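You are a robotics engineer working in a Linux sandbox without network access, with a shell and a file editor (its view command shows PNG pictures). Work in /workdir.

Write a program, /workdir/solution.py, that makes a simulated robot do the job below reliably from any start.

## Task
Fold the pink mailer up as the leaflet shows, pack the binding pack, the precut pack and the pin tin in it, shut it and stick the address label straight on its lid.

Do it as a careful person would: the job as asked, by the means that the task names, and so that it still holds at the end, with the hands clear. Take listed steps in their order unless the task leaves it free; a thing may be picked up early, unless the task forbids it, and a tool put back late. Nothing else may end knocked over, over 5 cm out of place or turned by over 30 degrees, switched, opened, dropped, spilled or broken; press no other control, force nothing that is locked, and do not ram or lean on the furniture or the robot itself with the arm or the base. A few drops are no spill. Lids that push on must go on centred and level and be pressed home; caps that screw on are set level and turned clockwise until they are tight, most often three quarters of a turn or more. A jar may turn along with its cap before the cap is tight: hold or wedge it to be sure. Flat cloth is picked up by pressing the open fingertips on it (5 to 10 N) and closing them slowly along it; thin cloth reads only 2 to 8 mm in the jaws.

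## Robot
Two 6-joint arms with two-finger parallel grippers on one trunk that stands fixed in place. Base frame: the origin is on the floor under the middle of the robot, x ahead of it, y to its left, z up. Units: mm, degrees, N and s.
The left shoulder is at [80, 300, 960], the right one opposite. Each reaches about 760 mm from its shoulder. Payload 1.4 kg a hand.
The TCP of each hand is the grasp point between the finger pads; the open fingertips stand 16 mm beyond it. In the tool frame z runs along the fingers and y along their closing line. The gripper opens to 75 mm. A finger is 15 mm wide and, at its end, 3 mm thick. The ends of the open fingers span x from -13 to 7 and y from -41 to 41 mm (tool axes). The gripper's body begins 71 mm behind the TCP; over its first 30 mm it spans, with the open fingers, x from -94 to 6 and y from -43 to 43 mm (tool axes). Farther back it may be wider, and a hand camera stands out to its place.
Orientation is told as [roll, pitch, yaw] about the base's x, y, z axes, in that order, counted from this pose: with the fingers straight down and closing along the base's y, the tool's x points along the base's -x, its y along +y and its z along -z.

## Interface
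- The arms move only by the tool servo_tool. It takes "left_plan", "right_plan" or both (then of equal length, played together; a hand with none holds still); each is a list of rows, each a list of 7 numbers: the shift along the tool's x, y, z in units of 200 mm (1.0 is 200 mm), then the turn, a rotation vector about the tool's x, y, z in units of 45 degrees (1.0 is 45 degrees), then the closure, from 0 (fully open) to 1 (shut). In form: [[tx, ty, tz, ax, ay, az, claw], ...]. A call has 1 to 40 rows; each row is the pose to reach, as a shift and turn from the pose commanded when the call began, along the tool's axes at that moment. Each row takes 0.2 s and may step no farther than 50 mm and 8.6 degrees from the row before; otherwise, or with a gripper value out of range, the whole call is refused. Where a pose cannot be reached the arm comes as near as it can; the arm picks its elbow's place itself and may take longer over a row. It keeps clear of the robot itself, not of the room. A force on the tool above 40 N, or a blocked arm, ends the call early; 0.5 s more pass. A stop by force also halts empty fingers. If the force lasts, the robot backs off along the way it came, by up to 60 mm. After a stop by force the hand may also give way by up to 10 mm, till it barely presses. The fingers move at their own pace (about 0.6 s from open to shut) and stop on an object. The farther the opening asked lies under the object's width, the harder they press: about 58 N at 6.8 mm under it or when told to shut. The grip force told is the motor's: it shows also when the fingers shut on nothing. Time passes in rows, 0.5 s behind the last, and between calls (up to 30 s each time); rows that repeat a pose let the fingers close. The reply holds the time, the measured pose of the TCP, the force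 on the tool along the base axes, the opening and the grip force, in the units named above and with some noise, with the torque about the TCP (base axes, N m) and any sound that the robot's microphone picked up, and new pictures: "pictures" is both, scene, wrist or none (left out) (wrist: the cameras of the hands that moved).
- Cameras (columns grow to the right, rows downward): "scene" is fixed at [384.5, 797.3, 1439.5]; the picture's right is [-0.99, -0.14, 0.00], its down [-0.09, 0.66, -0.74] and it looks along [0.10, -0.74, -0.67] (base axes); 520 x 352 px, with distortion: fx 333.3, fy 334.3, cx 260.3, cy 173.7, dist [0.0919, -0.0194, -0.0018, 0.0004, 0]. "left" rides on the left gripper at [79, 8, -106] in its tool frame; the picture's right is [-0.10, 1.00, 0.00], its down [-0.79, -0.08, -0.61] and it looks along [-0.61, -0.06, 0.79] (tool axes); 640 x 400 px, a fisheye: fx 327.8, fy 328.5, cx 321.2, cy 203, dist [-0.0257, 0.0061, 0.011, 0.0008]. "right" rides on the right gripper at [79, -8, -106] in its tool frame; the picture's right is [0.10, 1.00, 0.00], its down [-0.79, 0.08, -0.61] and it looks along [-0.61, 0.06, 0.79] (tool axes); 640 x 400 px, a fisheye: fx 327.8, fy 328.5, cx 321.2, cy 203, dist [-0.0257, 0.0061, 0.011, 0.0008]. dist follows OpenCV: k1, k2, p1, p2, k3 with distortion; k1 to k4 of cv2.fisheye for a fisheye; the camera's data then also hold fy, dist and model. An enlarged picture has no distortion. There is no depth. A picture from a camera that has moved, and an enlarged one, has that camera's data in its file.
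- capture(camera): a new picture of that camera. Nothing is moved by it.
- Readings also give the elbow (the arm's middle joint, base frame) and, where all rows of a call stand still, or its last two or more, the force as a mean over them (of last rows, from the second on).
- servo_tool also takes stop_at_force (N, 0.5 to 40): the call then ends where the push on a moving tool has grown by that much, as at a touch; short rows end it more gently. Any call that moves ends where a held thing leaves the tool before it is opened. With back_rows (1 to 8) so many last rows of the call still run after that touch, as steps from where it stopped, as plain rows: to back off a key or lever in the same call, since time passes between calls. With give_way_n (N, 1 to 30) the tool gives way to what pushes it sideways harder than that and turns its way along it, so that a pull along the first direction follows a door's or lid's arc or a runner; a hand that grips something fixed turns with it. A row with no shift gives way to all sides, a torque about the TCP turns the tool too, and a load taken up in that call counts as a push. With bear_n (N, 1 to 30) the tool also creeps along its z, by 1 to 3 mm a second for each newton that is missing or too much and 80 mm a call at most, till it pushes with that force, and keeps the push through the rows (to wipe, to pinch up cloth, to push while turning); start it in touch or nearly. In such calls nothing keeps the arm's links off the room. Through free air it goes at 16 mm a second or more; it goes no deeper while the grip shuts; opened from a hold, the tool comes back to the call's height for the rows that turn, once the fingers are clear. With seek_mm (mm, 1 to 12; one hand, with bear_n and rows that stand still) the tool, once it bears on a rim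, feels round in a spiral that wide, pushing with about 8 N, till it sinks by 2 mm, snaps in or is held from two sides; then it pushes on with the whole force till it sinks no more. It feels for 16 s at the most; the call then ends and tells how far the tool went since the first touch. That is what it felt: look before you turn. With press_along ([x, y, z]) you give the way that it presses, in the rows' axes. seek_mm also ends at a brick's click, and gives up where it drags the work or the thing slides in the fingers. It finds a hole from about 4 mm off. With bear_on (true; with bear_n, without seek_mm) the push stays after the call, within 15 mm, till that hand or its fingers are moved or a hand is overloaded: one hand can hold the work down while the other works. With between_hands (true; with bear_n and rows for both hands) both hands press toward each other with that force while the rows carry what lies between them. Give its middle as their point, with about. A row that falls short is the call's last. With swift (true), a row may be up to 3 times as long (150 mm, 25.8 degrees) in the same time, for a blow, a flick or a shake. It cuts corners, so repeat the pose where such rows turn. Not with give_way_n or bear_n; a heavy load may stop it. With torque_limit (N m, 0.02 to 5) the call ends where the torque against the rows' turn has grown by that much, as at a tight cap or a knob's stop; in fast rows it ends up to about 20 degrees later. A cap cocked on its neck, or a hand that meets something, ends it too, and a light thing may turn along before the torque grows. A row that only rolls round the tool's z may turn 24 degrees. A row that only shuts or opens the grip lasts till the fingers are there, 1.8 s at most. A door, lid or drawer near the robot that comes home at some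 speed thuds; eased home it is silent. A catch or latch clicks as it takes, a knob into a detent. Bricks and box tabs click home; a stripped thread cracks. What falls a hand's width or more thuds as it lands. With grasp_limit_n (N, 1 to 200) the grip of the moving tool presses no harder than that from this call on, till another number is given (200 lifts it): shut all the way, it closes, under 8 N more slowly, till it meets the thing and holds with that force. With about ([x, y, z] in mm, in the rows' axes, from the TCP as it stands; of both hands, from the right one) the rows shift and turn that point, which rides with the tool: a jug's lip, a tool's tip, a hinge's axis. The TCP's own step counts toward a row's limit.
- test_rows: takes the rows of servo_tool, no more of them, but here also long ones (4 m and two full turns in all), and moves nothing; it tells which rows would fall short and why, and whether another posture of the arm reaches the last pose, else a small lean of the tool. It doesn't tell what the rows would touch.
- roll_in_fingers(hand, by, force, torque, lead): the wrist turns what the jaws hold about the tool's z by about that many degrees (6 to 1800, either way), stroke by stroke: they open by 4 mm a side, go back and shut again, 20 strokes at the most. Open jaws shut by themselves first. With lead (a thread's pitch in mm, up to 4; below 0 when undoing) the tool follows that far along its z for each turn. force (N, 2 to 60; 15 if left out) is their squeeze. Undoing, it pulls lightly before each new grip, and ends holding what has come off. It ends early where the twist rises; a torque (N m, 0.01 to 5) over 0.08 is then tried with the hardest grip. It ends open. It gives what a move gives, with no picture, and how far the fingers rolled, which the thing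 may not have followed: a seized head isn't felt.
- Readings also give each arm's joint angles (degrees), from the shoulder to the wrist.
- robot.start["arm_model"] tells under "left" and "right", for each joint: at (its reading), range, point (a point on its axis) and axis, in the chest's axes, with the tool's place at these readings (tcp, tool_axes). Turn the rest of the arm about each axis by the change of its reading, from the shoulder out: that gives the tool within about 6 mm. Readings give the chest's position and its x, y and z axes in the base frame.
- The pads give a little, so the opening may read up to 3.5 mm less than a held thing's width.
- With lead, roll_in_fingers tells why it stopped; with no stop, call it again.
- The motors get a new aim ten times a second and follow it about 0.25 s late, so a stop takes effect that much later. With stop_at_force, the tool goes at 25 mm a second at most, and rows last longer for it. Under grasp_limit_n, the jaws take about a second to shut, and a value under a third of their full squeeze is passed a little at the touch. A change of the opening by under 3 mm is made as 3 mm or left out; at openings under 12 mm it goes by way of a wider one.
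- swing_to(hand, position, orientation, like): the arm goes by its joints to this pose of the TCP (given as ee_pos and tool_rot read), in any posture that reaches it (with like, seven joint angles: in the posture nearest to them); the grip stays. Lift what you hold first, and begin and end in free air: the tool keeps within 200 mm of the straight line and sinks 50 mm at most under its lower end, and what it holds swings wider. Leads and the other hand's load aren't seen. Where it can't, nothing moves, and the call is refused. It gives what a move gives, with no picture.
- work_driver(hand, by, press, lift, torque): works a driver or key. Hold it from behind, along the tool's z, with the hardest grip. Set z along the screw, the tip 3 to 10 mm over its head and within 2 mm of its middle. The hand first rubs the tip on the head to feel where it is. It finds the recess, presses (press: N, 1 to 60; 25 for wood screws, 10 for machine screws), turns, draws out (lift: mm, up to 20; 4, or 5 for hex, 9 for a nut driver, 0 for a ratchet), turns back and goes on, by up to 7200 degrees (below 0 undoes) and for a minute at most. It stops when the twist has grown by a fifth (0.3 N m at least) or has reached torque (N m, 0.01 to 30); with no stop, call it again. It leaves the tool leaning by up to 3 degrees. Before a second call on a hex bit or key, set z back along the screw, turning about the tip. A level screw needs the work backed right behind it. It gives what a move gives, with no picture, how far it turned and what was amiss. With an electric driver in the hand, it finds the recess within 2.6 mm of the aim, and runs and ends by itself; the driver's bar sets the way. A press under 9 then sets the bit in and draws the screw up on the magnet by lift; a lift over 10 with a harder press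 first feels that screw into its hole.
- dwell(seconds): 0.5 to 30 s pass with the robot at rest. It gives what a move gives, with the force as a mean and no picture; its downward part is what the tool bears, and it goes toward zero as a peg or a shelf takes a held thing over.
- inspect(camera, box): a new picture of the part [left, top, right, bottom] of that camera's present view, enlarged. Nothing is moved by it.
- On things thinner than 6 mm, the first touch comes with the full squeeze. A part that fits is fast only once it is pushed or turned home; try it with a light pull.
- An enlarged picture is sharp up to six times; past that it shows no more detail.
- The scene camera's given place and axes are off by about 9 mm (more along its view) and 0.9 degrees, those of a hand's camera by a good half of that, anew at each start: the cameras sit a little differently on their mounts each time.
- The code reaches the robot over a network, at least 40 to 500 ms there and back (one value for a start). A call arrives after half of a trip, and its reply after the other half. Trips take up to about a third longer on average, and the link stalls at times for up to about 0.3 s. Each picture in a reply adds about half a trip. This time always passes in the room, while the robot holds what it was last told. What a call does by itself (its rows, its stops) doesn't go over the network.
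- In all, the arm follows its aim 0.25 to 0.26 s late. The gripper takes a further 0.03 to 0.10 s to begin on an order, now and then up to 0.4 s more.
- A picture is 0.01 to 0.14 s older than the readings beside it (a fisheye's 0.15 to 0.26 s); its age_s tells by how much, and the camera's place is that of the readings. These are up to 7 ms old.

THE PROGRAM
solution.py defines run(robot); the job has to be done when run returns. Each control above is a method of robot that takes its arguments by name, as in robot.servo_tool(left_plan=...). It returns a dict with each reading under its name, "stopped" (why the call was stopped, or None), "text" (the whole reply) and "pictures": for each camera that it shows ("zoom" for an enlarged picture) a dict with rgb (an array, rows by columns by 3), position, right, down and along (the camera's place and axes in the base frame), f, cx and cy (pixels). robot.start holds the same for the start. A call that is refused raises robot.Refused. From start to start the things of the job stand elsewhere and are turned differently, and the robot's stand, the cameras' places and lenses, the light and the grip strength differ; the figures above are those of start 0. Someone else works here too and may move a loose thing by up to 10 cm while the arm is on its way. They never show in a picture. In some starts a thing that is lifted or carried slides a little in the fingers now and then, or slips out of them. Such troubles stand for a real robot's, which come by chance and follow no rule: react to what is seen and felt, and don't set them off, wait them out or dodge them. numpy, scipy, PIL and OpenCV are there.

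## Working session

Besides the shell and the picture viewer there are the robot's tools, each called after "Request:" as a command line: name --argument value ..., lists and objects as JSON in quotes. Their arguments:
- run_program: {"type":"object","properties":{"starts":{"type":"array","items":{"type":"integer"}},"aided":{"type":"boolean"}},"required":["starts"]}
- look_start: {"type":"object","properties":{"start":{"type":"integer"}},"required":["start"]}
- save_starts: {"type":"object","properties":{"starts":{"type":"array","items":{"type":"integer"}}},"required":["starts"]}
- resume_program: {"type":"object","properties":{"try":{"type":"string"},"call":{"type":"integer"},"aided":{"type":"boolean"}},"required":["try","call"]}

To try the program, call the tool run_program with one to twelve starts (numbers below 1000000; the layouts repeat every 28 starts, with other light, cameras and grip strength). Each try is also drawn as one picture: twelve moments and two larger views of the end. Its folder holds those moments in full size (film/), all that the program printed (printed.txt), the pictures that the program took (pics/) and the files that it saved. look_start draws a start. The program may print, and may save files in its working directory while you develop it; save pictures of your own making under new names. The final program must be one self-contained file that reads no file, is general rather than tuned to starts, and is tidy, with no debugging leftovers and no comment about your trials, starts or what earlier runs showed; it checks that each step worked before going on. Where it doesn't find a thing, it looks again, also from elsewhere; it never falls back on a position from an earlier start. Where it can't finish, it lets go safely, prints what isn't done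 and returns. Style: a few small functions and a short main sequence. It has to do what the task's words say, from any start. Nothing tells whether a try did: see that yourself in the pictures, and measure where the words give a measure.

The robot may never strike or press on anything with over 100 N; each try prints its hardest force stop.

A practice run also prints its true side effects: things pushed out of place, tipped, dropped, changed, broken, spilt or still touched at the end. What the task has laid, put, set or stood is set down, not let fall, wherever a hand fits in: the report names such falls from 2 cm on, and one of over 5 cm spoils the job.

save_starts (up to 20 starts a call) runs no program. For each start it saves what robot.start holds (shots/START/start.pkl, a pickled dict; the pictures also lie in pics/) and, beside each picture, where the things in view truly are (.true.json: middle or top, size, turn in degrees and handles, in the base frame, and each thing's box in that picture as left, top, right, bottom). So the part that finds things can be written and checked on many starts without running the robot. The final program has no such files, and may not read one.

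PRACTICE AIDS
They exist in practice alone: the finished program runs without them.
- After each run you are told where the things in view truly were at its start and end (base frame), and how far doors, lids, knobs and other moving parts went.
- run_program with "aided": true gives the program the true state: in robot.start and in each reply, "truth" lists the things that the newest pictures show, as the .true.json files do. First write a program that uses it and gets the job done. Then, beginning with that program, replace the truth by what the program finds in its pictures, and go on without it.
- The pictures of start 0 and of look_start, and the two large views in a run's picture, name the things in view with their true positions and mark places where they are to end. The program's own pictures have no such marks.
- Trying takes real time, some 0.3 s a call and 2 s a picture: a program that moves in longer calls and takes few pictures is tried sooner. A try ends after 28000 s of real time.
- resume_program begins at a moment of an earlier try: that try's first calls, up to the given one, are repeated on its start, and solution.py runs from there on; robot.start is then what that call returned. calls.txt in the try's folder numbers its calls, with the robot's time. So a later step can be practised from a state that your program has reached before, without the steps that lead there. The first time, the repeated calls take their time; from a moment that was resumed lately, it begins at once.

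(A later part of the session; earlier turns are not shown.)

```bash
cd /workdir && ls runs/077_start36 | head; ls runs/077_start36/pics | tail -30; cat tools/pics.py; sed -n '/== 16 /,$p' runs/077_start47/out.txt | cut -c1-220 | head -60; cat final/n_label.py final/z_main.py
```

```text
calls.txt
film
film.png
log.pkl
out.txt
pics
printed.txt
solution.py
state109.pkl
state147.pkl
866_right.json
866_right.png
889_zoom.json
889_zoom.png
908_zoom.json
908_zoom.png
915_zoom.json
915_zoom.png
916_zoom.json
916_zoom.png
918_right.json
918_right.png
922_zoom.json
922_zoom.png
924_right.json
924_right.png
938_zoom.json
938_zoom.png
947_zoom.json
947_zoom.png
948_zoom.json
948_zoom.png
950_right.json
950_right.png
955_zoom.json
955_zoom.png
957_right.json
957_right.png
970_zoom.json
970_zoom.png
exec(open('/workdir/tools/off.py').read())
run,st=int(sys.argv[1]),int(sys.argv[2]); ns=list(map(int,sys.argv[3:]))
d=rdir(run,st); log=pickle.load(open(d+'/log.pkl','rb'))[0]
caps=[(e[0],e[2]['camera']) for e in log if e[1] in('capture','inspect')]
ims=[]
for n in ns:
    k,cam=min(caps,key=lambda c:abs(c[0]-n)); p=pic(d,k); im=p['rgb']
    if cam!='scene': im=im[::-1,::-1].copy()
    s=520/im.shape[1]; ims.append(tagged(cv2.resize(im,None,fx=s,fy=s),f'{k} {cam}'))
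sheet(ims,3)
== 16 shut the lid done: call 912 t=1744 cpu=64 mem=214
[926] look 214/0.70 true [410 -53 741 -81   0] off [12.2  3.   0.6] rw=89 lw=90 lid=91 tuck=89
[931] label [595.0, -123.0, 815.0] -109.0 tilt 0 in box [ 98.1 171.8  75. ] -28.0 off [12.7  4.7  0.4] 0.87 gap 74.8
[935] label [595.0, -123.0, 815.0] -109.0 tilt 0 in box [ 98.1 171.8  75. ] -28.0 off [12.3  5.7  0.2] 0.84 gap 74.8
[948] look 91/0.53 true [410 -53 741 -81   0] off [10.7  3.2  0.5] rw=89 lw=90 lid=91 tuck=89(86)
[953] look 119/0.80 true [410 -53 741 -81   0] off [11.9  1.5  0.5] rw=89 lw=90 lid=91 tuck=89(86)
[958] label [415.0, -57.0, 841.0] -81.0 tilt 37 in box [  4.7   4.3 101. ] 0.0 gap 0.4
[961] label [416.0, -57.0, 829.0] -81.0 tilt 36 in box [ 4.9  5.3 89. ] 0.0 gap 0.4
[965] label [416.0, -57.0, 825.0] -81.0 tilt 28 in box [ 4.9  5.3 85. ] 0.0 gap 0.4
[969] label [414.0, -58.0, 821.0] -81.0 tilt 22 in box [ 5.6  3.2 81. ] 0.0 gap 0.4
[973] label [413.0, -58.0, 818.0] -81.0 tilt 16 in box [ 5.4  2.2 78. ] 0.0 gap 0.4
[976] label [412.0, -58.0, 814.0] -81.0 tilt 10 in box [ 5.3  1.2 74. ] 0.0 gap 0.4
== 17 stick the label on done: call 984 t=1875 cpu=70 mem=214
[996] look 258/0.78 true [410 -53 741 -81   0] off [11.1  3.1  0.3] rw=89 lw=90 lid=91 tuck=89(86)
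== 18 press the label down done: call 1012 t=1937 cpu=72 mem=214
[1028] look 241/0.74 true [410 -53 741 -81   0] off [12.4  3.3  0.6] rw=89 lw=90 lid=91 tuck=88(85)
[1029] label [410.0, -58.0, 802.0] -81.0 tilt 2 in box [ 4.9 -0.8 62. ] 0.0 off [-15.9  -7.   -8.4] 0.00 gap 75.2
   [1029] !!! the label is not seen on the lid ['check_label:2228']
[1049] look 208/0.94 true [410 -53 741 -81   0] off [12.   3.1  0.6] rw=89 lw=90 lid=91 tuck=88
[1063] look 218/0.72 true [410 -53 741 -81   0] off [11.9  3.2  0.7] rw=89 lw=90 lid=91 tuck=88
[1064] label [410.0, -58.0, 802.0] -81.0 tilt 2 in box [ 4.9 -0.8 62. ] 0.0 off [-23.1 -14.1  -6.5] 0.00 gap 75.2
   [1064] !!! the label is not seen on the lid ['check_label:2228']
[1084] look 240/0.96 true [410 -53 741 -81   0] off [12.   3.3  0.7] rw=89 lw=90 lid=91 tuck=88(85)
[1098] look 205/0.70 true [410 -53 741 -81   0] off [12.2  3.5  0.7] rw=89 lw=90 lid=91 tuck=88(85)
[1099] label [410.0, -58.0, 802.0] -81.0 tilt 2 in box [ 4.9 -0.8 62. ] 0.0 off [-14.2 -17.5 -12.7] 0.01 gap 75.2
   [1099] !!! the label is not seen on the lid ['check_label:2228']
== FAILED in check lid and label at call 1105: Failed('check_label failed 3 times') ['attempt:2270']


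# ---------------------------------------------------------------- the label

def label_pattern(height, band, front):
    """Points in a band about the label's outline, from a place near its front on: weighted up inside, down outside."""
    step = band / 3
    points = grid(np.arange(-54 + step / 2, 54, step), np.arange(69 - step / 2, front, -step), [height])
    outside = (abs(points[:, :2]) - (30, 45)).max(1)
    points, inside = points[abs(outside) < band], outside[abs(outside) < band] < 0
    return points, np.where(inside, 1 / inside.sum(), -1 / (~inside).sum())


def whiteness(view, height):
    """What sets the label off from the dark feeder, or from the pink lid."""
    return np.clip((view.light / view.bright - 0.5) / 0.3 if height == FEEDER else 1 - view.pink / (2 * PINK), 0, 1)


def fit_label(view, L, height):
    """The pose near L of the label at this height, and how well its edges stand out there."""
    image, front = whiteness(view, height), -15 if height == FEEDER else -69
    for band, span in ((18, 24), (9, 8), (4.5, 3), (4.5, 1)):
        L, score = search_near([view], [image], *label_pattern(height, band, front), L, span, 0.6 * span)
    return L, score


def label_roll(hand, L):
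    """The roll of the hand with which the label is best taken."""
    return max((90, -90), key=lambda roll: min(hand.solve(lifted(L, FEEDER) @ label_grasp(roll))[1], 12))


def search_label(view, places, yaws):
    return search([view], [whiteness(view, FEEDER)], *label_pattern(FEEDER, 24, -15), places, yaws)[0]


def find_label(rig):
    """Looks for the label on its feeder, and makes sure of it from near by."""
    right = rig.right
    for view in overviews(rig):
        L = search_label(view, grid(range(380, 800, 12), range(-560, 100, 12)), range(-150, -29, 10))
        for _ in range(3):
            T = backed(lifted(L, FEEDER) @ at(0 * UP, lean(90, 42, label_roll(right, L))), 115)
            if right.solve(T)[1] < 0:
                break
            right.travel(T, 75)
            near, guess = hand_view(right), L
            L = search_label(near, L[:2, 3] + grid(*[range(-110, 111, 10)] * 2), yaw_of(L) + np.arange(-30, 31, 10))
            L, score = fit_label(near, L, FEEDER)
            note_label(rig, L, score)
            if score > 0.65 and norm(change(guess, L)) < 30:
                return L
    raise Failed('the label was not found')


def take_label(rig):
    """Peels the label off by its free end; returns the roll that the hand holds it with."""
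    right, L = rig.right, find_label(rig)
    roll = label_roll(right, L)

    def beside(back, height=0):
        return L @ pose((0, -back, FEEDER + height)) @ label_grasp(roll)

    right.travel(beside(35, 45), 75)
    L, score = fit_label(hand_view(right), L, FEEDER)
    note_label(rig, L, score)
    if score < 0.45:
        raise Failed('the label has been moved')
    right.move((beside(35), 26), step=15)
    right.reach(beside(35))
    right.reach(beside(0))
    if right.pinch(25) < 0.2:
        raise Failed('the label is not between the fingers')
    right.load = functools.partial(lay_label, right, lifted(L, FEEDER), roll)
    right.move(beside(4, 10), beside(10, 25), beside(20, 60), step=6, careful=True)
    return roll


def lay_label(hand, place, roll):
    """Lays the held label down, its far end first."""
    hand.travel(place @ label_stop(roll, 70), load=70)
    hand.load = None
    for height in (55, 42, 35, 27, 20, 13):
        hand.reach(place @ label_stop(roll, height))
        note_label(hand.rig)


def press_label(hand, u, v):
    T = hand.rig.box.M @ label_press(u, v)
    hand.move(lifted(T, 20), T, hand.loaded(T, -6 * UP), step=10, hold=2)
    return [T, lifted(T, 20)]


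def stick_label(rig):
    """Lays the label on the lid, where the left hand holds it down while the right one lets go."""
    left, right, box = rig.left, rig.right, rig.box
    rig.rest()
    if fit_label(look(rig)[0], box.M, LID)[1] > 0.4:
        return
    roll = take_label(rig)
    approach(right, lifted(label_stop(roll, 85), LID), 0, 70)
    approach(left, backed(label_press(0, 25), 130), 75)
    if right.opening() < 0.2:
        raise Failed('the label has slipped out')
    lay_label(right, lifted(box.M, LID), roll)
    left.travel(lifted(box.M @ label_press(0, 25), 40), 0)
    off = press_label(left, 0, 25)
    T = right.target()
    right.set_gap(6, hold=3)
    right.move(*[pose(box.M[:3, :3] @ way) @ T for way in ((0, -22, 0), (30, -28, 10), (80, -28, 27))], step=6)
    right.rest()
    left.move(*off, step=10)


def smooth_label(rig):
    approach(rig.left, lifted(label_press(18, 32), 50), 0)
    for u, v in ((18, 32), (-18, 32), (-18, 0), (0, 0), (18, 0), (18, -32), (-18, -32), (0, -35)):
        rig.left.move(*press_label(rig.left, u, v), step=10)


def check_label(rig):
    box = rig.box
    if not is_shut(rig):
        shut(rig)
    L, score = fit_label(scene_view(rig, box.points()), box.M, LID)
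    u, v, *_, turn = change(box.M, L)
    note_label(rig, L, score)
    if score < 0.4:
        raise Failed('the label is not seen on the lid')
    if abs(turn) > 5 or abs(u) > 20 or abs(v) > 12:
        raise Failed(f'the label sits {np.hypot(u, v):.0f} mm off the middle and {abs(turn):.0f} degrees askew')


# ---------------------------------------------------------------- the job

def let_go(rig):
    """Sets down what the hands carry, opens them, draws them back from whatever they touch and takes them to their rests."""
    for hand in rig.hands:
        with contextlib.suppress(Failed):
            if hand.load and hand.opening() > 0.2:
                hand.load()
        T, hand.hold, hand.load = hand.pose(), None, None
        with contextlib.suppress(Failed):
            hand.move(T, (T, min(hand.opening() + 15, 75)), hold=2)
            hand.move(*[P for P in (backed(T, 30), lifted(backed(T, 60), 20)) if ease(hand, P, 0, NOTHING) > 0.3] or [T])
        hand.settle()
    for hand in rig.hands:
        with contextlib.suppress(Failed):
            hand.rest()


def look_anew(rig):
    """Finds out how the mailer lies after a mishap."""
    try:
        look(rig)
    except Failed:
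        rig.box.M = find_mailer(rig, rig.box.angles, 0.55)
        look(rig)


def attempt(rig, step, *arguments, tries=4):
    """Does a step, and does it anew if it fails."""
    for count in range(tries):
        try:
            if count and rig.bench:
                look_anew(rig)
            return step(rig, *arguments)
        except (Failed, ValueError) as trouble:
            print(trouble)
            let_go(rig)
    raise Failed(f'{step.__name__} failed {tries} times')


def job(rig):
    return [('find the mailer', calibrate),
            ('find the packs', plan),
            *[(f'move the {pack.name} aside', move_aside, pack) for pack in rig.packs],
            ('raise the front wall', fold_front),
            ('raise the back wall', fold_back),
            ('build the left wall', build_side, 1),
            ('build the right wall', build_side, -1),
            *[(f'pack the {pack.name}', stow, pack) for pack in rig.packs],
            ('fold the tuck', fold_tuck),
            ('fold the right wing', fold_right_wing),
            ('make room for the left wing', hold_lid, -8, 'shutting'),
            ('fold the left wing', fold_left_wing),
            ('shut the lid', shut),
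            ('stick the label on', stick_label),
            ('press the label down', smooth_label),
            ('check lid and label', check_label)]


def run(robot):
    rig = Rig(robot)
    steps = job(rig)
    with contextlib.suppress(Failed):
        while steps:
            attempt(rig, *steps[0][1:])
            del steps[0]
    let_go(rig)
    print('Not done: ' + ', '.join(step[0] for step in steps) if steps else 'The mailer is packed, shut and labelled.')
```

```bash
cd /workdir && python3 tools/pics.py 77 36 850 851 858 866 881 912 && cp view/a.png view/a36.png; python3 tools/pics.py 77 47 996 1028 1029 1049 1063 1064 && cp view/a.png view/a47.png
```

```text
(no output)
```

View /workdir/view/a36.png

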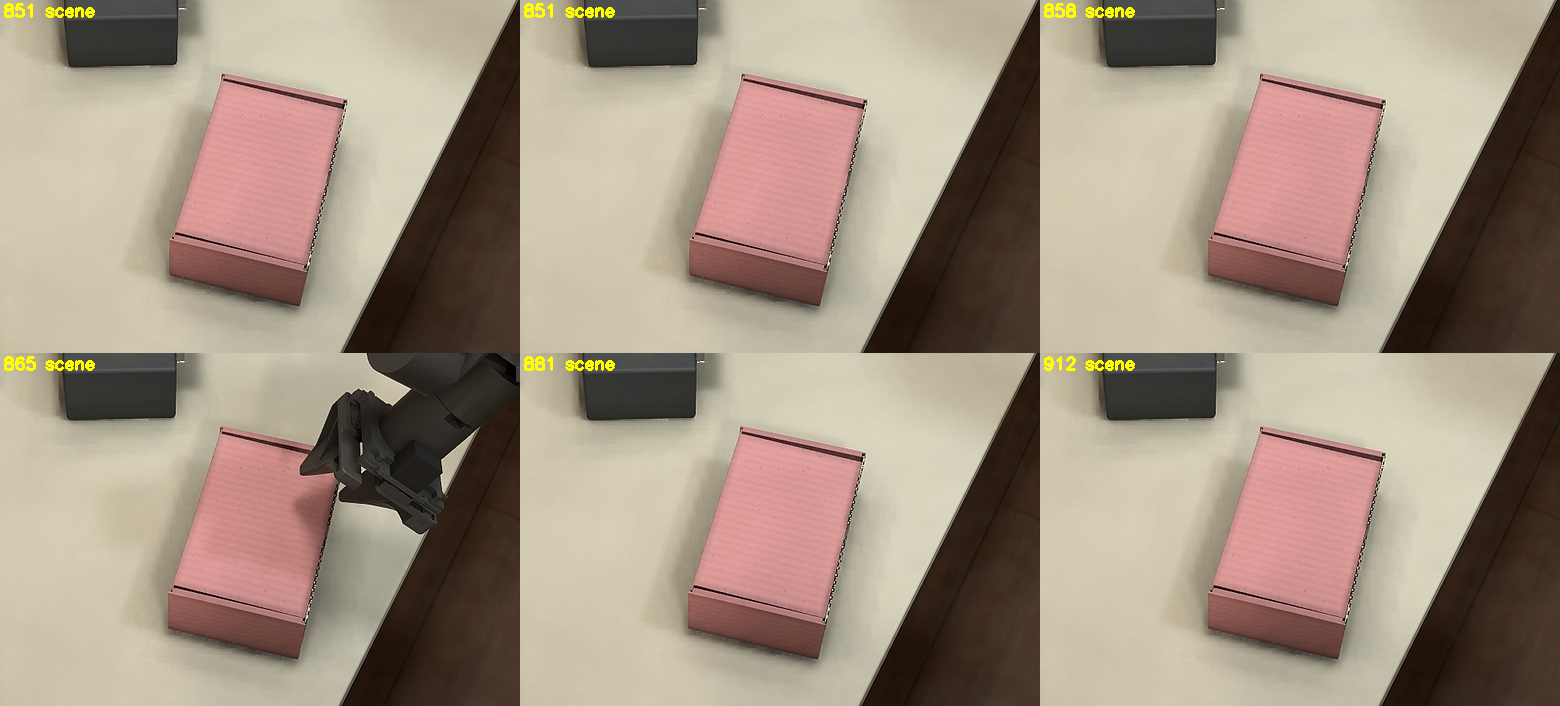

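View /workdir/view/a47.png

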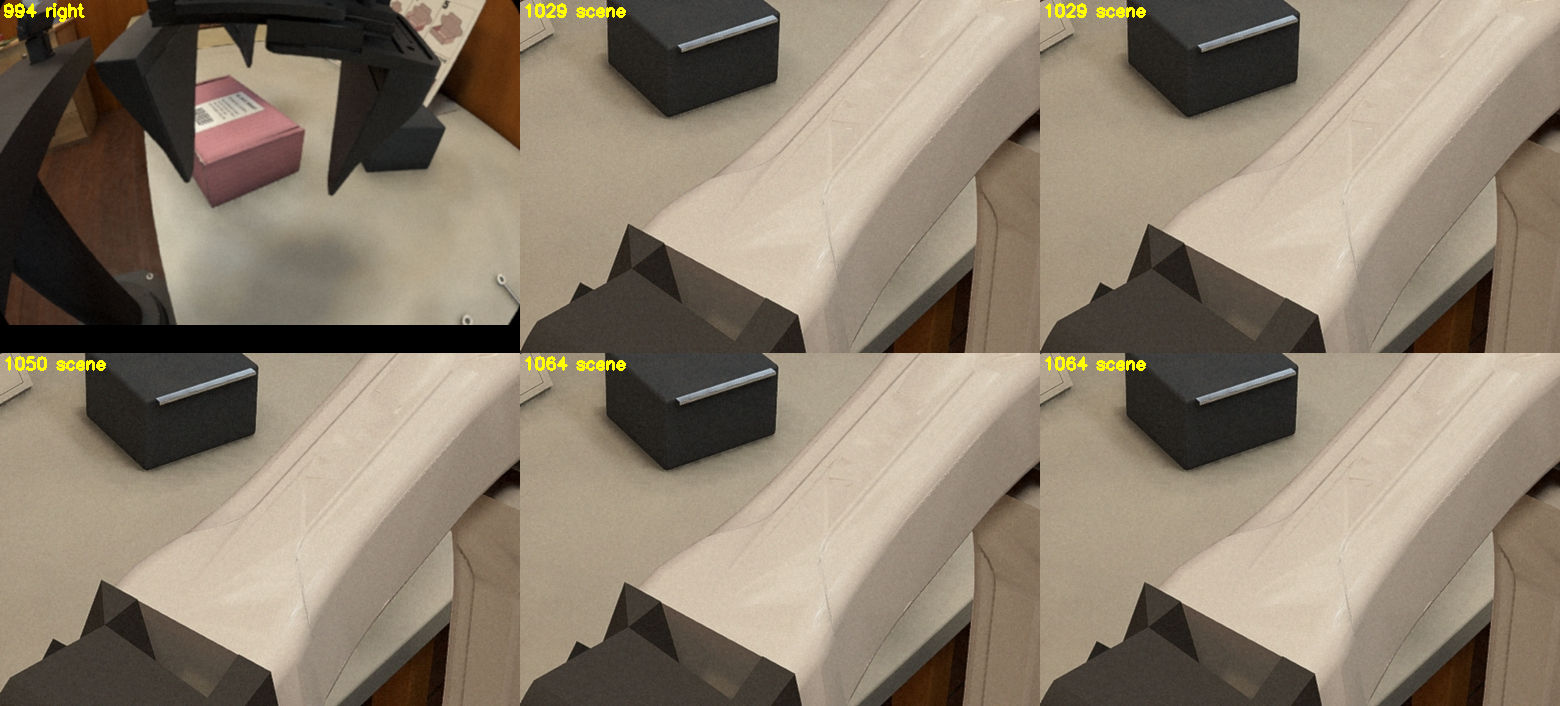

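```bash
cd /workdir && cat final/e_view.py final/f_see.py
```

```text
# ---------------------------------------------------------------- pictures

def camera_pose(picture):
    u, _, vt = np.linalg.svd(np.column_stack([picture['right'], picture['down'], picture['along']]))
    return pose(picture['position'], u @ vt)


class View:
    """A picture with its lens; T is the camera's pose."""

    def __init__(self, picture):
        self.rgb, self.T = picture['rgb'], camera_pose(picture)
        self.focus = vec(picture['f'], picture.get('fy') or picture['f'])
        self.centre = vec(picture['cx'], picture['cy'])
        self.fisheye = picture.get('model') == 'fisheye'
        self.lens = picture.get('dist', np.zeros(5))

    def project(self, points):
        p = (points - self.T[:3, 3]) @ self.T[:3, :3]
        k = self.lens
        if self.fisheye:
            angle = np.arctan2(norm(p[..., :2]), p[..., 2])
            xy = unit(p[..., :2]) * (angle * np.polyval([*k[3::-1], 1], np.minimum(angle ** 2, 1.8)))[..., None]
        else:
            xy = p[..., :2] / np.maximum(p[..., 2:], 1)
            r2 = np.minimum((xy ** 2).sum(-1, keepdims=True), 2)
            xy = xy * (np.polyval([k[4], k[1], k[0], 1], r2) + 2 * xy @ [[k[3]], [k[2]]]) + r2 * (k[3], k[2])
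        return np.float32(xy * self.focus + self.centre)

    def sample(self, image, pixels, outside=0):
        """The image's values at these pixels (an array of rows of them)."""
        return cv2.remap(image, pixels, None, cv2.INTER_LINEAR, borderValue=outside)

    def develop(self, tint, hands):
        """Takes the colour cast out, and marks what is pink, what the arms leave clear and what is not dark either."""
        self.colour = cv2.GaussianBlur(np.float32(self.rgb / tint), (0, 0), 0.7)
        self.light = self.colour.mean(2)
        self.red, self.blue = ((self.colour[..., k] - self.colour[..., 1]) / (self.light + 20) for k in (0, 2))
        self.pink = np.min([self.red + self.blue, 4 * self.blue + 0.25, 2.5 * self.red], 0)
        self.bright = np.percentile(self.light, 80)
        self.clear = np.ones(self.light.shape, np.float32)
        for hand in hands:
            self.hide(hand.balls(hand.joints())[-8:], RADII[-8:])
        lit = self.light > np.where(self.pink > PINK, 0.2, 0.4) * self.bright
        self.open = self.clear * cv2.erode(np.float32(lit), np.ones((3, 3)))
        return self

    def hide(self, balls, radii):
        away = norm(balls - self.T[:3, 3])
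        ahead = (balls - self.T[:3, 3]) @ self.T[:3, 2] > np.maximum(0.3 * away, 2 * radii)
        pixels, sizes = np.int32(self.project(balls)).tolist(), self.focus[0] * (2.4 * radii + 8) / away
        for k in np.flatnonzero(ahead[1:] & ahead[:-1]):
            cv2.line(self.clear, pixels[k], pixels[k + 1], 0, int(sizes[k:k + 2].max()))

    def plan(self, image, points):
        """The image's values at a grid of points; 0 where they are not in view."""
        return self.sample(image, self.project(points))


def tint_of(rgb):
    """The colour cast of a picture, from its bright and nearly grey parts."""
    pixels = cv2.blur(np.float32(rgb), (3, 3))[::4, ::4].reshape(-1, 3) + 4
    red, _, blue = np.log(pixels / pixels[:, 1:2]).T
    grey = (pixels[:, 1] > 90) & (pixels.max(1) < 250) & (red + blue < 0.1) & (abs(red - 0.1) < 0.2) & (blue > -0.4)
    if grey.sum() < 50:
        return vec(1.1, 1, 0.9)
    return np.exp([np.median(red[grey]), 0, np.percentile(blue[grey], 65)])


def photograph(rig, camera, reply):
    """The reply's picture, from where the camera truly is."""
    view = View(next(iter(reply['pictures'].values())))
    if camera == 'scene':
        view.T = rig.scene.T @ nudge(rig.scene_flaws) @ inv(rig.scene.T) @ view.T
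    else:
        hand = getattr(rig, camera)
        view.T = hand.pose() @ hand.camera @ nudge(hand.flaws[6:12])
    return view.develop(rig.tints.setdefault(camera, tint_of(view.rgb)), rig.hands)


def hand_view(hand):
    hand.move(hand.target(), hold=2)
    return photograph(hand.rig, hand.name, hand.rig.call('capture', camera=hand.name))


def scene_view(rig, points=None):
    """The scene camera's picture, enlarged about these points if any are given."""
    if points is None:
        return photograph(rig, 'scene', rig.call('capture', camera='scene'))
    pixels, size = rig.scene.project(points), rig.scene.rgb.shape[1::-1]
    low, high = np.clip(pixels.min(0) - 20, 0, np.subtract(size, 60)), np.clip(pixels.max(0) + 20, 60, size)
    return photograph(rig, 'scene', rig.call('inspect', camera='scene', box=np.int32([*low, *high]).tolist()))


# ---------------------------------------------------------------- seeing the mailer

PINK = 0.12
VIEW_SPREAD = np.repeat([1.2, 0.3], 3)
LYING_SPREAD = (10, 10, 0.7, 1, 1, 5)


def search(views, images, points, weights, places, yaws):
    """The pose on the table at which the images' values at the points, weighted, add up highest, and that sum."""
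    best = (-np.inf, None)
    for yaw in yaws:
        poses = lying(*places.T, yaw)
        scores = sum(v.sample(image, v.project(apply(poses, points))) for v, image in zip(views, images)) @ weights
        best = max(best, (scores.max(), poses[scores.argmax()]), key=lambda found: found[0])
    return best[::-1]


def search_near(views, images, points, weights, M, span, turn, count=7):
    steps = np.linspace(-1, 1, count)
    return search(views, images, points, weights, M[:2, 3] + span * grid(steps, steps), yaw_of(M) + turn * steps)


def search_mailer(views, angles, M, span, turn):
    """Roughly where the mailer is, if it is within a span and a turn of M."""
    images = [(np.float32(v.pink > PINK) - 0.6) * v.open for v in views]
    points = surface(angles)[::7]
    weights = np.ones(len(points))
    places = M[:2, 3] + grid(*[np.linspace(-span, span, 7 + span // 15)] * 2)
    M = search(views, images, points, weights, places, yaw_of(M) + np.linspace(-turn, turn, 3 + turn // 4))[0]
    return search_near(views, images, points, weights, M, 20, 8, 9)[0]


def first_hits(frames, eye, rays):
    """The nearest panel that each ray meets (-1: none), and how far away."""
    back = inv(frames)
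    origin, way = apply(back, eye)[:, None], unit(rays) @ np.swapaxes(back[:, :3, :3], 1, 2)
    far = (1 - origin[..., 2]) / (way[..., 2] + 1e-12)
    far[(far < 0) | (panel_at(origin + far[..., None] * way) != np.arange(len(frames))[:, None])] = np.inf
    return np.where(np.isfinite(far.min(0)), far.argmin(0), -1), far.min(0)


class Edges:
    """The mailer's edges that a view should show, and where it does show them, within a reach in mm."""

    def __init__(self, view, frames, panels, reach):
        self.eye = view.T[:3, 3]
        self.predict(view, frames, np.flatnonzero(np.isin(RIM_PANEL, panels)), reach < 7)
        self.found, self.planes = np.zeros(0, bool), np.zeros((0, 3))
        if len(self.index):
            self.match(view, reach)

    def predict(self, view, frames, index, with_inner):
        panel = RIM_PANEL[index]
        points, normal = placed(frames, panel, RIM[index]), frames[panel, :3, 2]
        out = placed(frames, panel, (RIM + RIM_OUT)[index]) - points
        rays = points - self.eye
        across = np.cross(unit(rays), np.cross(normal, out))
        facing = (unit(across) * out).sum(1)
        length, across = norm(across), unit(across) * np.sign(facing)[:, None]
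        beyond, far = first_hits(frames, self.eye, rays + 2.5 * across)
        marked = (abs((frames[beyond, :3, 2] * normal).sum(1)) < 0.9) | (abs(far - norm(rays)) > 15)
        shown = (first_hits(frames, self.eye, rays - 1.5 * out)[0] == panel) & (abs(facing) > 0.1)
        shown &= (beyond < 0) | (marked & with_inner)
        shown &= (view.sample(view.open, view.project(points)[None])[0] > 0.9) & (unit(rays) @ view.T[:3, 2] > 0.3)
        self.index, self.points, self.across, self.outer = index[shown], points[shown], across[shown], beyond[shown] < 0
        self.pixel = norm(rays[shown]) / view.focus[0]
        self.weight = length[shown] * np.where(self.outer, 1, 0.4)

    def match(self, view, reach):
        n = int(reach / np.median(self.pixel)) + 1
        offsets = np.arange(-n - 3, n + 4) * self.pixel[:, None]
        pixels = view.project(self.points[:, None] + offsets[..., None] * self.across[:, None])
        colour, pink, seen = (view.sample(image, pixels) for image in (view.colour, view.pink, view.open))
        contrast = norm(colour[:, 2:] - colour[:, :-2]) / (colour[:, 1:-1].mean(2) + 20)
        before, here, after = contrast[:, 1:-3], contrast[:, 2:-2], contrast[:, 3:-1]
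        fits = (pink[:, :-6] > PINK) & ((pink[:, 6:] < PINK) == self.outer[:, None]) & (seen[:, :-6] * seen[:, 6:] > 0.9)
        fits &= (here > 0.07) & (here >= before) & (here > after)
        best = np.arange(len(fits)), (fits * np.minimum(here, 0.3) * (1 - 0.6 * abs(np.linspace(-1, 1, 2 * n + 1)))).argmax(1)
        shift = 0.5 * (after - before)[best] / np.maximum((2 * here - before - after)[best], 1e-6)
        self.found = fits[best]
        self.offset = offsets[:, 3:-3][best] + np.clip(shift, -0.5, 0.5) * self.pixel
        rays = self.points - self.eye
        self.planes = self.across - unit(rays) * (self.offset / norm(rays))[:, None]

    def misses(self, frames):
        """How far the found edges lie from those of these frames."""
        index = self.index[self.found]
        return ((placed(frames, RIM_PANEL[index], RIM[index]) - self.eye) * self.planes[self.found]).sum(1)

    def score(self):
        return self.weight @ (self.found - 0.4)


class Estimate:
    """The mailer's pose and angles that fit the views best, given a guess and how far off it may be."""

    def __init__(self, views, M, angles, spread, doubts, reach=12, suspects=()):
        self.views, self.guess, self.names = views, (M, angles), list(doubts)
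        self.spread = np.r_[spread, list(doubts.values()), np.tile(VIEW_SPREAD, len(views) * (len(views) > 1))]
        self.x = np.zeros(len(self.spread))
        unsure = [name for name in NAMES if doubts.get(name, 0) > 6]
        for near in (reach, reach / 1.5, reach / 2.5):
            self.refine(panels_without(unsure), near)
        for k, name in enumerate(unsure):
            self.scan(name, panels_without(unsure[k + 1:]))
        for name in suspects:
            self.scan(name, panels_without([]))
        for near in (5, 3.5, 2.5, 2):
            self.refine(panels_without([]), near)
        self.M, self.angles = self.state(self.x)
        self.doubts = dict(zip(self.names, np.sqrt(np.diag(self.covariance))[6:]))
        found = np.concatenate([e.found[e.outer] for e in self.edges])
        self.seen, self.agreement = found.sum(), found.sum() / (len(found) + 1e-9)

    def state(self, x):
        M, angles = self.guess
        return M @ nudge(x[:6]), angles | {name: angles[name] + d for name, d in zip(self.names, x[6:])}

    def frames(self, x):
        """The panels' poses for each view; each of several views may be a little off."""
        M, angles = self.state(x)
        shifts = x[6 + len(self.names):].reshape(-1, 6)
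        return M @ (nudge(shifts) if len(shifts) else EYE[None])[:, None] @ folded(angles)

    def scan(self, name, panels):
        """Tries one crease at all angles, and takes the best as the guess."""
        k, (M, angles) = 6 + self.names.index(name), self.guess
        moved = np.setdiff1d(panels, panels_without([name]))
        step = 220 / np.ptp(RIM[np.isin(RIM_PANEL, moved)] @ (*PANELS[name][2], 0)).clip(40)

        def score(turn):
            frames = self.frames(np.where(np.arange(len(self.x)) == k, turn, self.x))
            odds = 4 * np.log1p((turn / self.spread[k]) ** 2)
            return sum(Edges(v, own, moved, 2.5).score() for v, own in zip(self.views, frames)) - odds

        turn = max(np.arange(-70 if name == 'lid' or 'ear' in name else -10, 135, step) - angles[name], key=score)
        self.guess, self.x[k] = (M, angles | {name: angles[name] + turn}), 0

    def refine(self, panels, reach):
        self.edges = [Edges(v, frames, panels, reach) for v, frames in zip(self.views, self.frames(self.x))]
        noise = np.concatenate([np.hypot(e.pixel, 0.8)[e.found] for e in self.edges])
        weight = np.concatenate([e.weight[e.found] for e in self.edges]) / noise ** 2
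        tries = map(self.frames, self.x + 0.01 * np.eye(len(self.x) + 1, len(self.x), -1))
        misses = np.array([np.concatenate(list(map(Edges.misses, self.edges, frames))) for frames in tries])
        J, step = (misses[1:] - misses[0]) / 0.01, 0 * self.x
        for _ in range(6):
            trust = weight / (1 + ((misses[0] + step @ J) / np.maximum(reach / 4, 0.7 * noise)) ** 2)
            self.covariance = inv(J * trust @ J.T + np.diag(self.spread ** -2))
            step = -self.covariance @ (J * trust @ misses[0] + self.x / self.spread ** 2)
        self.x = self.x + step


def panels_without(names):
    """The panels that hang on none of these creases."""
    kept = [None]
    for name, panel in PANELS.items():
        if name not in names and panel[0] in kept:
            kept.append(name)
    return [NAMES.index(name) for name in kept[1:]]


def look(rig, *hands):
    """Brings what is known of the lying mailer up to date; returns the views taken for it."""
    box = rig.box
    doubts = {name: box.doubts.get(name, 1.5) for name in box.free if name in box.doubts or abs(box.angles[name]) > 5}
    views = [scene_view(rig, box.points())] + [hand_view(hand) for hand in hands]
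    seen = Estimate(views, box.M, box.angles, LYING_SPREAD, doubts)
    if seen.agreement < 0.7 or seen.seen < 40:
        views += [scene_view(rig)] + [hand_view(hand) for hand in rig.hands if hand not in hands and not hand.rests()]
        if seen.agreement < 0.55 or seen.seen < 40:
            views += [view for hand in rig.hands if hand.rests() for view in glances(hand, 1)]
        guesses = box.M, search_mailer(views, box.angles, box.M, 120, 36)
        seen = max((Estimate(views, M, box.angles, LYING_SPREAD, doubts) for M in guesses), key=lambda e: e.seen)
    if seen.agreement < 0.8:
        anew = Estimate(views, lying(*seen.M[:2, 3], yaw_of(seen.M)), seen.angles, LYING_SPREAD,
                        dict.fromkeys(box.free, 3), suspects=box.free)
        seen = anew if anew.seen > 1.1 * seen.seen and anew.agreement > seen.agreement + 0.08 else seen
    if seen.agreement < 0.45 or seen.seen < 30:
        raise Failed('the mailer does not look as it should')
    M = lying(*seen.M[:2, 3], yaw_of(seen.M))
    for hand in rig.hands:
        if hand.hold:
            hand.grip = inv(M) @ box.M @ hand.grip
    box.M, box.angles = M, seen.angles
    box.doubts = {name: doubt for name, doubt in seen.doubts.items() if doubt > 1.5}
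    note_look(rig, seen)
    return views
```

```bash
cd /workdir && cat tools/off.py; cat tools/rigs.py; cat exp/mid.py; cat final/c_mailer.py
```

```text
# offline helpers: rebuild rigs / views from a run folder
import sys; sys.path.insert(0,'/workdir')
import solution as S
from solution import *
print=builtins.print
from PIL import Image
exec(open('/workdir/tools/truths.py').read())
np.set_printoptions(precision=2,suppress=True,linewidth=200)
def rdir(run,start): return f'/workdir/runs/{run:03d}_start{start}'
def pic(d,n):
    log=pickle.load(open(d+'/log.pkl','rb'))[0]; ns=[e[0] for e in log if e[1] in('capture','inspect')]
    fs=sorted(glob.glob(f'{d}/pics/*.png'),key=lambda f:int(os.path.basename(f).split('_')[0]))
    f=fs[ns.index(n)-len(ns)]
    p=json.load(open(f[:-4]+'.json')); p['rgb']=np.array(Image.open(f).convert('RGB'))
    return p
def fresh_rig(start):
    class R: pass
    R.start=pickle.load(open(f'/workdir/shots/{start}/start.pkl','rb'))
    return Rig(R)
def state(run,start,n):
    u=Unpickler(open(f'{rdir(run,start)}/state{n}.pkl','rb')); u.robot=None
    s=u.load(); upgrade(s[0]); return s
def shots(run,start,rig,lo=0,hi=1e9):
    d=rdir(run,start); log=pickle.load(open(d+'/log.pkl','rb'))[0]
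    for n,tool,kw,r,aims in log:
        if 'left_ee_pos' in r: rig.reply=r
        if tool in('capture','inspect') and lo<=n<=hi:
            yield n,kw['camera'],S._photograph(rig,kw['camera'],{'pictures':{'p':pic(d,n)}}),r
def overlay(v,edges=None,scale=1):
    im=v.rgb.copy(); im[v.open<.5]=im[v.open<.5]*.6+(0,0,70)
    im=cv2.resize(im,None,fx=scale,fy=scale)
    if edges is not None and len(edges.index):
        for p,f,o in zip(v.project(edges.points),edges.found,edges.outer):
            cv2.circle(im,np.int32((p+.5)*scale).tolist(),1,((0,255,0) if o else (0,255,255)) if f else ((255,0,0) if o else (255,160,0)),-1)
    return im[::-1,::-1].copy() if v.fisheye else im
def sheet(ims,cols,scale=1,name='a'):
    ims=[cv2.resize(i,None,fx=scale,fy=scale,interpolation=cv2.INTER_AREA) for i in ims]
    h=max(i.shape[0] for i in ims);w=max(i.shape[1] for i in ims)
    M=np.zeros((h*((len(ims)+cols-1)//cols),w*min(cols,len(ims)),3),np.uint8)
    for k,i in enumerate(ims): M[k//cols*h:k//cols*h+i.shape[0],k%cols*w:k%cols*w+i.shape[1]]=i
    Image.fromarray(M).save(f'/workdir/view/{name}.png')
def tagged(im,t):
    cv2.putText(im,str(t),(3,16),0,.55,(255,255,0),2); return im
def states(run,s): return sorted(int(f.split('state')[1][:-4]) for f in glob.glob(rdir(run,s)+'/state*.pkl'))
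def px(p): return np.int32(np.c_[(650-p[...,1].ravel()),(900-p[...,0].ravel())]*0.37)
def dots(im,p,c):
    for a in px(p): cv2.circle(im,a.tolist(),1,c,-1)
def hand_cloud(gap=0):
    P=[]
    for z in np.arange(18,-52,-3.):
        lo=np.interp(-z,(-18,35,48),(-5,-55,-94)); th=np.interp(-z,(-18,4,28,50),(3,6.5,14,22))
        P+=[(x,s*(gap/2+y),z) for x in np.linspace(lo,7,int((7-lo)/8)+2) for y in (0,th if True else 0) for s in (1,-1)]
    P+=[(x,y,z) for x in np.linspace(-96,6,10) for y in np.linspace(-43,43,7) for z in (-58,-82)]
    P+=[(-44+28*cos(a),28*sin(a),z) for a in range(0,360,30) for z in (-90,-110,-130,-150,-180)]
    P+=[(x,y,z) for x in (64,79,94) for y in (-20,0,20) for z in (-100,-130)]+[(x,0,-110) for x in (0,20,40)]
    return np.array(P)
exec(open('/workdir/tools/off.py').read())
def planned():
    """start -> rig just after planning, from the newest run that has it"""
    out={}
    for d in sorted(glob.glob('/workdir/runs/0[6-9]*_start*')+glob.glob('/workdir/runs/1*_start*')):
        run=int(d.split('/')[-1][:3]); st=int(d.split('start')[1])
        if run<67 or not os.path.exists(d+'/out.txt'): continue
        for line in open(d+'/out.txt'):
            if line.startswith('== 1 '): out[st]=(run,int(line.split('call ')[1].split()[0]))
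    return {st:state(run,st,n)[0] for st,(run,n) in sorted(out.items())}
def ez(rig,M,pairs):
    out=[]; things=cKDTree(rig.bench.points())
    for pair in pairs:
        poses=[(h,M@T) for h,T in zip(rig.hands,pair) if T is not None]
        s=[]
        for h,T in poses:
            q,m=h.solve(T); _,room,st=h.room(q,30,things); s.append(f'{h.name[0]}{m:.0f}/{min(st,99):.0f}'+(f'/t{room:.0f}' if room<20 else ''))
        if len(poses)==2: s.append(f'g{arm_gap(*(h.shapes(h.solve(T)[0]) for h,T in poses)):.0f}')
        out.append(' '.join(s))
    return ' | '.join(out)
def top(rig,Ms=(),angles=FLAT):
    im=np.full((300,480,3),40,np.uint8)
    dots(im,apply(rig.bench.frame,grid([0],np.arange(-600,rig.bench.end,5),[0])),(200,200,200))
    dots(im,apply(rig.bench.frame,grid(np.arange(0,600,5),[rig.bench.end],[0])),(120,120,120))
    dots(im,rig.bench.feet,(0,200,200))
    for p in rig.loose_packs(): dots(im,p.points(),(255,255,0))
    dots(im,apply(rig.box.M,RIM[::2]),(120,80,80))
    for M,c in zip(Ms,((255,100,100),(100,255,100),(100,100,255),(255,100,255),(255,255,255))): dots(im,apply(M,placed(folded(angles),RIM_PANEL,RIM)[::2]),c)
    return im
def mid_rig(robot, run_, start, n_state, n_call):
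    """the rig of a checkpoint, with the hands' aims of a later call"""
    d = f'/workdir/runs/{run_:03d}_start{start}'
    u = Unpickler(open(f'{d}/state{n_state}.pkl', 'rb')); u.robot = robot
    rig, first, Dev.n, Dev.truth, Dev.fresh = u.load(); Dev.rig = rig; Dev.n = n_call
    for n, tool, kw, r, aims in pickle.load(open(d + '/log.pkl', 'rb'))[0]:
        if n > n_call: break
        for t in r.get('truth') or []: Dev.truth[t['name'].replace('pink mailer ', '')] = t
        if 'left_ee_pos' in r: rig.reply = r
        for h in rig.hands: h.aim, h.gap = aims[h.name]
    offs = [np.array(l.split('off [')[1].split(']')[0].split(), float) for l in open(d + '/out.txt') if ' look ' in l and int(l[1:l.index(']')]) <= n_call][-1]
    M, A = true_box(); rig.box.M = lying(*(M[:2, 3] + offs[:2]), yaw_of(M) + offs[2])
    rig.box.angles |= {k: A[k] for k in rig.box.free if k in A}
    return rig
def wall_state(hand):
    A = true_box()[1]; say(Dev.n, 'gap', hand.opening(), [A[hand.name + k] for k in (' outer', ' top', ' inner', ' front ear', ' back ear')], apply(inv(hand.rig.box.M) @ hand.pose(), TIP))

# ---------------------------------------------------------------- the mailer

def mirrored(half):
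    return half + [(-u, v) for u, v in half[::-1] if u]


def cut_pattern():
    """name -> (parent, point on the crease, way the panel lies from it, outline), as the blank lies flat."""
    panels = {
        'floor': (None, (0, 0), (0, 1), mirrored([(93.3, -58.5), (93.3, 58.5)])),
        'front': ('floor', (0, -58.5), (0, -1), mirrored([(0, -109.3), (7, -112.5), (10.2, -119.7), (90.6, -119.7), (91, -58.5)])),
        'back': ('floor', (0, 58.5), (0, 1), mirrored([(91, 58.5), (90.6, 120.5)])),
        'lid': ('back', (0, 120.5), (0, 1), mirrored([(85, 120.5), (85, 235.1)])),
        'tuck': ('lid', (0, 235.1), (0, 1), mirrored([(81, 235.1), (80.5, 273.6), (75.6, 283.6), (64.9, 291.2)]))}
    ear = [(91, 60.5), (139, 59.8), (144.8, 64.2), (144.7, 102.5), (120.3, 116.2), (91, 118.4)]
    wing = [(85, 121.5), (102.2, 127.3), (116.2, 138.5), (130.9, 157.3), (138.7, 172.6), (138.4, 211.2), (85, 230)]
    for side, s in (('left ', -1), ('right ', 1)):
        for name, parent, crease, outline in (
                ('outer', 'floor', 93.3, [(93.3, -59.2), (155.4, -59.2), (155.4, 59.2), (93.3, 59.2)]),
                ('top', side + 'outer', 155.4, [(155.4, -56.3), (160.1, -56.3), (160.1, 56.3), (155.4, 56.3)]),
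                ('inner', side + 'top', 160.1, [(160.1, -56.1), (220, -53.2), (220, 53.2), (160.1, 56.1)]),
                ('front ear', 'front', 91, [(u, -v) for u, v in ear]),
                ('back ear', 'back', 91, ear),
                ('wing', 'lid', 85, wing)):
            panels[side + name] = (parent, (s * crease, 0), (s, 0), [(s * u, v) for u, v in outline])
    return panels


def panel_map():
    """The index of the panel at each half millimetre of the blank, -1 beside it."""
    image = np.full((1200, 1200), -1, np.int16)
    for k, panel in enumerate(PANELS.values()):
        cv2.fillPoly(image, [np.int32(np.round(2 * np.array(panel[3]) + 600))], k)
    return image


def panel_at(p):
    cell = np.clip(np.round(2 * p[..., :2] + 600), 0, 1199).astype(int)
    return PANEL_MAP[cell[..., 1], cell[..., 0]]


def rim_points(spacing=5):
    """Points along all panels' edges: their panel, their place and the way out of the panel."""
    rows = []
    for k, panel in enumerate(PANELS.values()):
        corners = np.array(panel[3], float)
        turning = np.sign(cv2.contourArea(np.float32(corners), True))
        for a, b in zip(corners, np.roll(corners, -1, 0)):
            n = int(norm(b - a) / spacing)
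            out = turning * unit((b - a)[::-1] * (1, -1))
            rows += [(k, *(a + (b - a) * (i + 0.5) / n), 1, *out, 0) for i in range(n)]
    rows = np.array(rows)
    return rows[:, 0].astype(int), rows[:, 1:4], rows[:, 4:]


def folded(angles):
    """Where each panel's flat points go, in the mailer's frame, when the creases stand at these angles."""
    frames = {None: EYE}
    for name, (parent, point, (u, v), _) in PANELS.items():
        frames[name] = frames[parent] @ about((*point, 1), (v, -u, 0), angles.get(name, 0))
    return np.array([frames[name] for name in PANELS])


def placed(frames, panel, points):
    return np.einsum('nij,nj->ni', frames[panel, :3, :3], points) + frames[panel, :3, 3]


def panel_frame(name, angles):
    return folded(angles)[NAMES.index(name)]


def surface(angles):
    return placed(folded(angles), panel_at(SURFACE), SURFACE)


PANELS = cut_pattern()
NAMES = list(PANELS)
PANEL_MAP = panel_map()
RIM_PANEL, RIM, RIM_OUT = rim_points()
SURFACE = np.vstack([grid(np.arange(-216, 217, 12), np.arange(-114, 292, 12), [1]), (RIM - 1.5 * RIM_OUT)[::3]])
SURFACE = SURFACE[panel_at(SURFACE) >= 0]
HEART = vec(0, 55, 0)


class Crease:
    """A crease, in the mailer's frame; angles count from the flat flap towards the side it folds to."""

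    def __init__(self, name, along, angles):
        parent, point, (u, v), _ = PANELS[name]
        F = panel_frame(parent, angles)
        self.origin = apply(F, vec(*point, 1) + along * vec(abs(v), abs(u), 0))
        self.flat, self.normal = F[:3, :3] @ (u, v, 0), F[:3, 2]

    def way(self, angle):
        return self.flat * cos(angle) + self.normal * sin(angle)

    def point(self, out, up):
        return self.origin + self.flat * out + self.normal * up

    def arc(self, angle, radius, behind=0):
        return self.origin + self.way(angle) * radius - self.way(angle + 90) * behind


class Mailer:
    """What is known of the mailer: its pose, its creases' angles, and how far off these may be."""

    def __init__(self, M):
        self.M, self.angles, self.doubts, self.free = M, dict.fromkeys(NAMES[1:], 0.0), {}, NAMES[1:]

    def expect(self, angles, doubt):
        self.angles, self.doubts = self.angles | angles, self.doubts | dict.fromkeys(angles, doubt)

    def lock(self, names):
        self.angles, self.free = self.angles | dict.fromkeys(names, 90.0), [name for name in self.free if name not in names]

    def points(self):
        return apply(self.M, surface(self.angles))
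```

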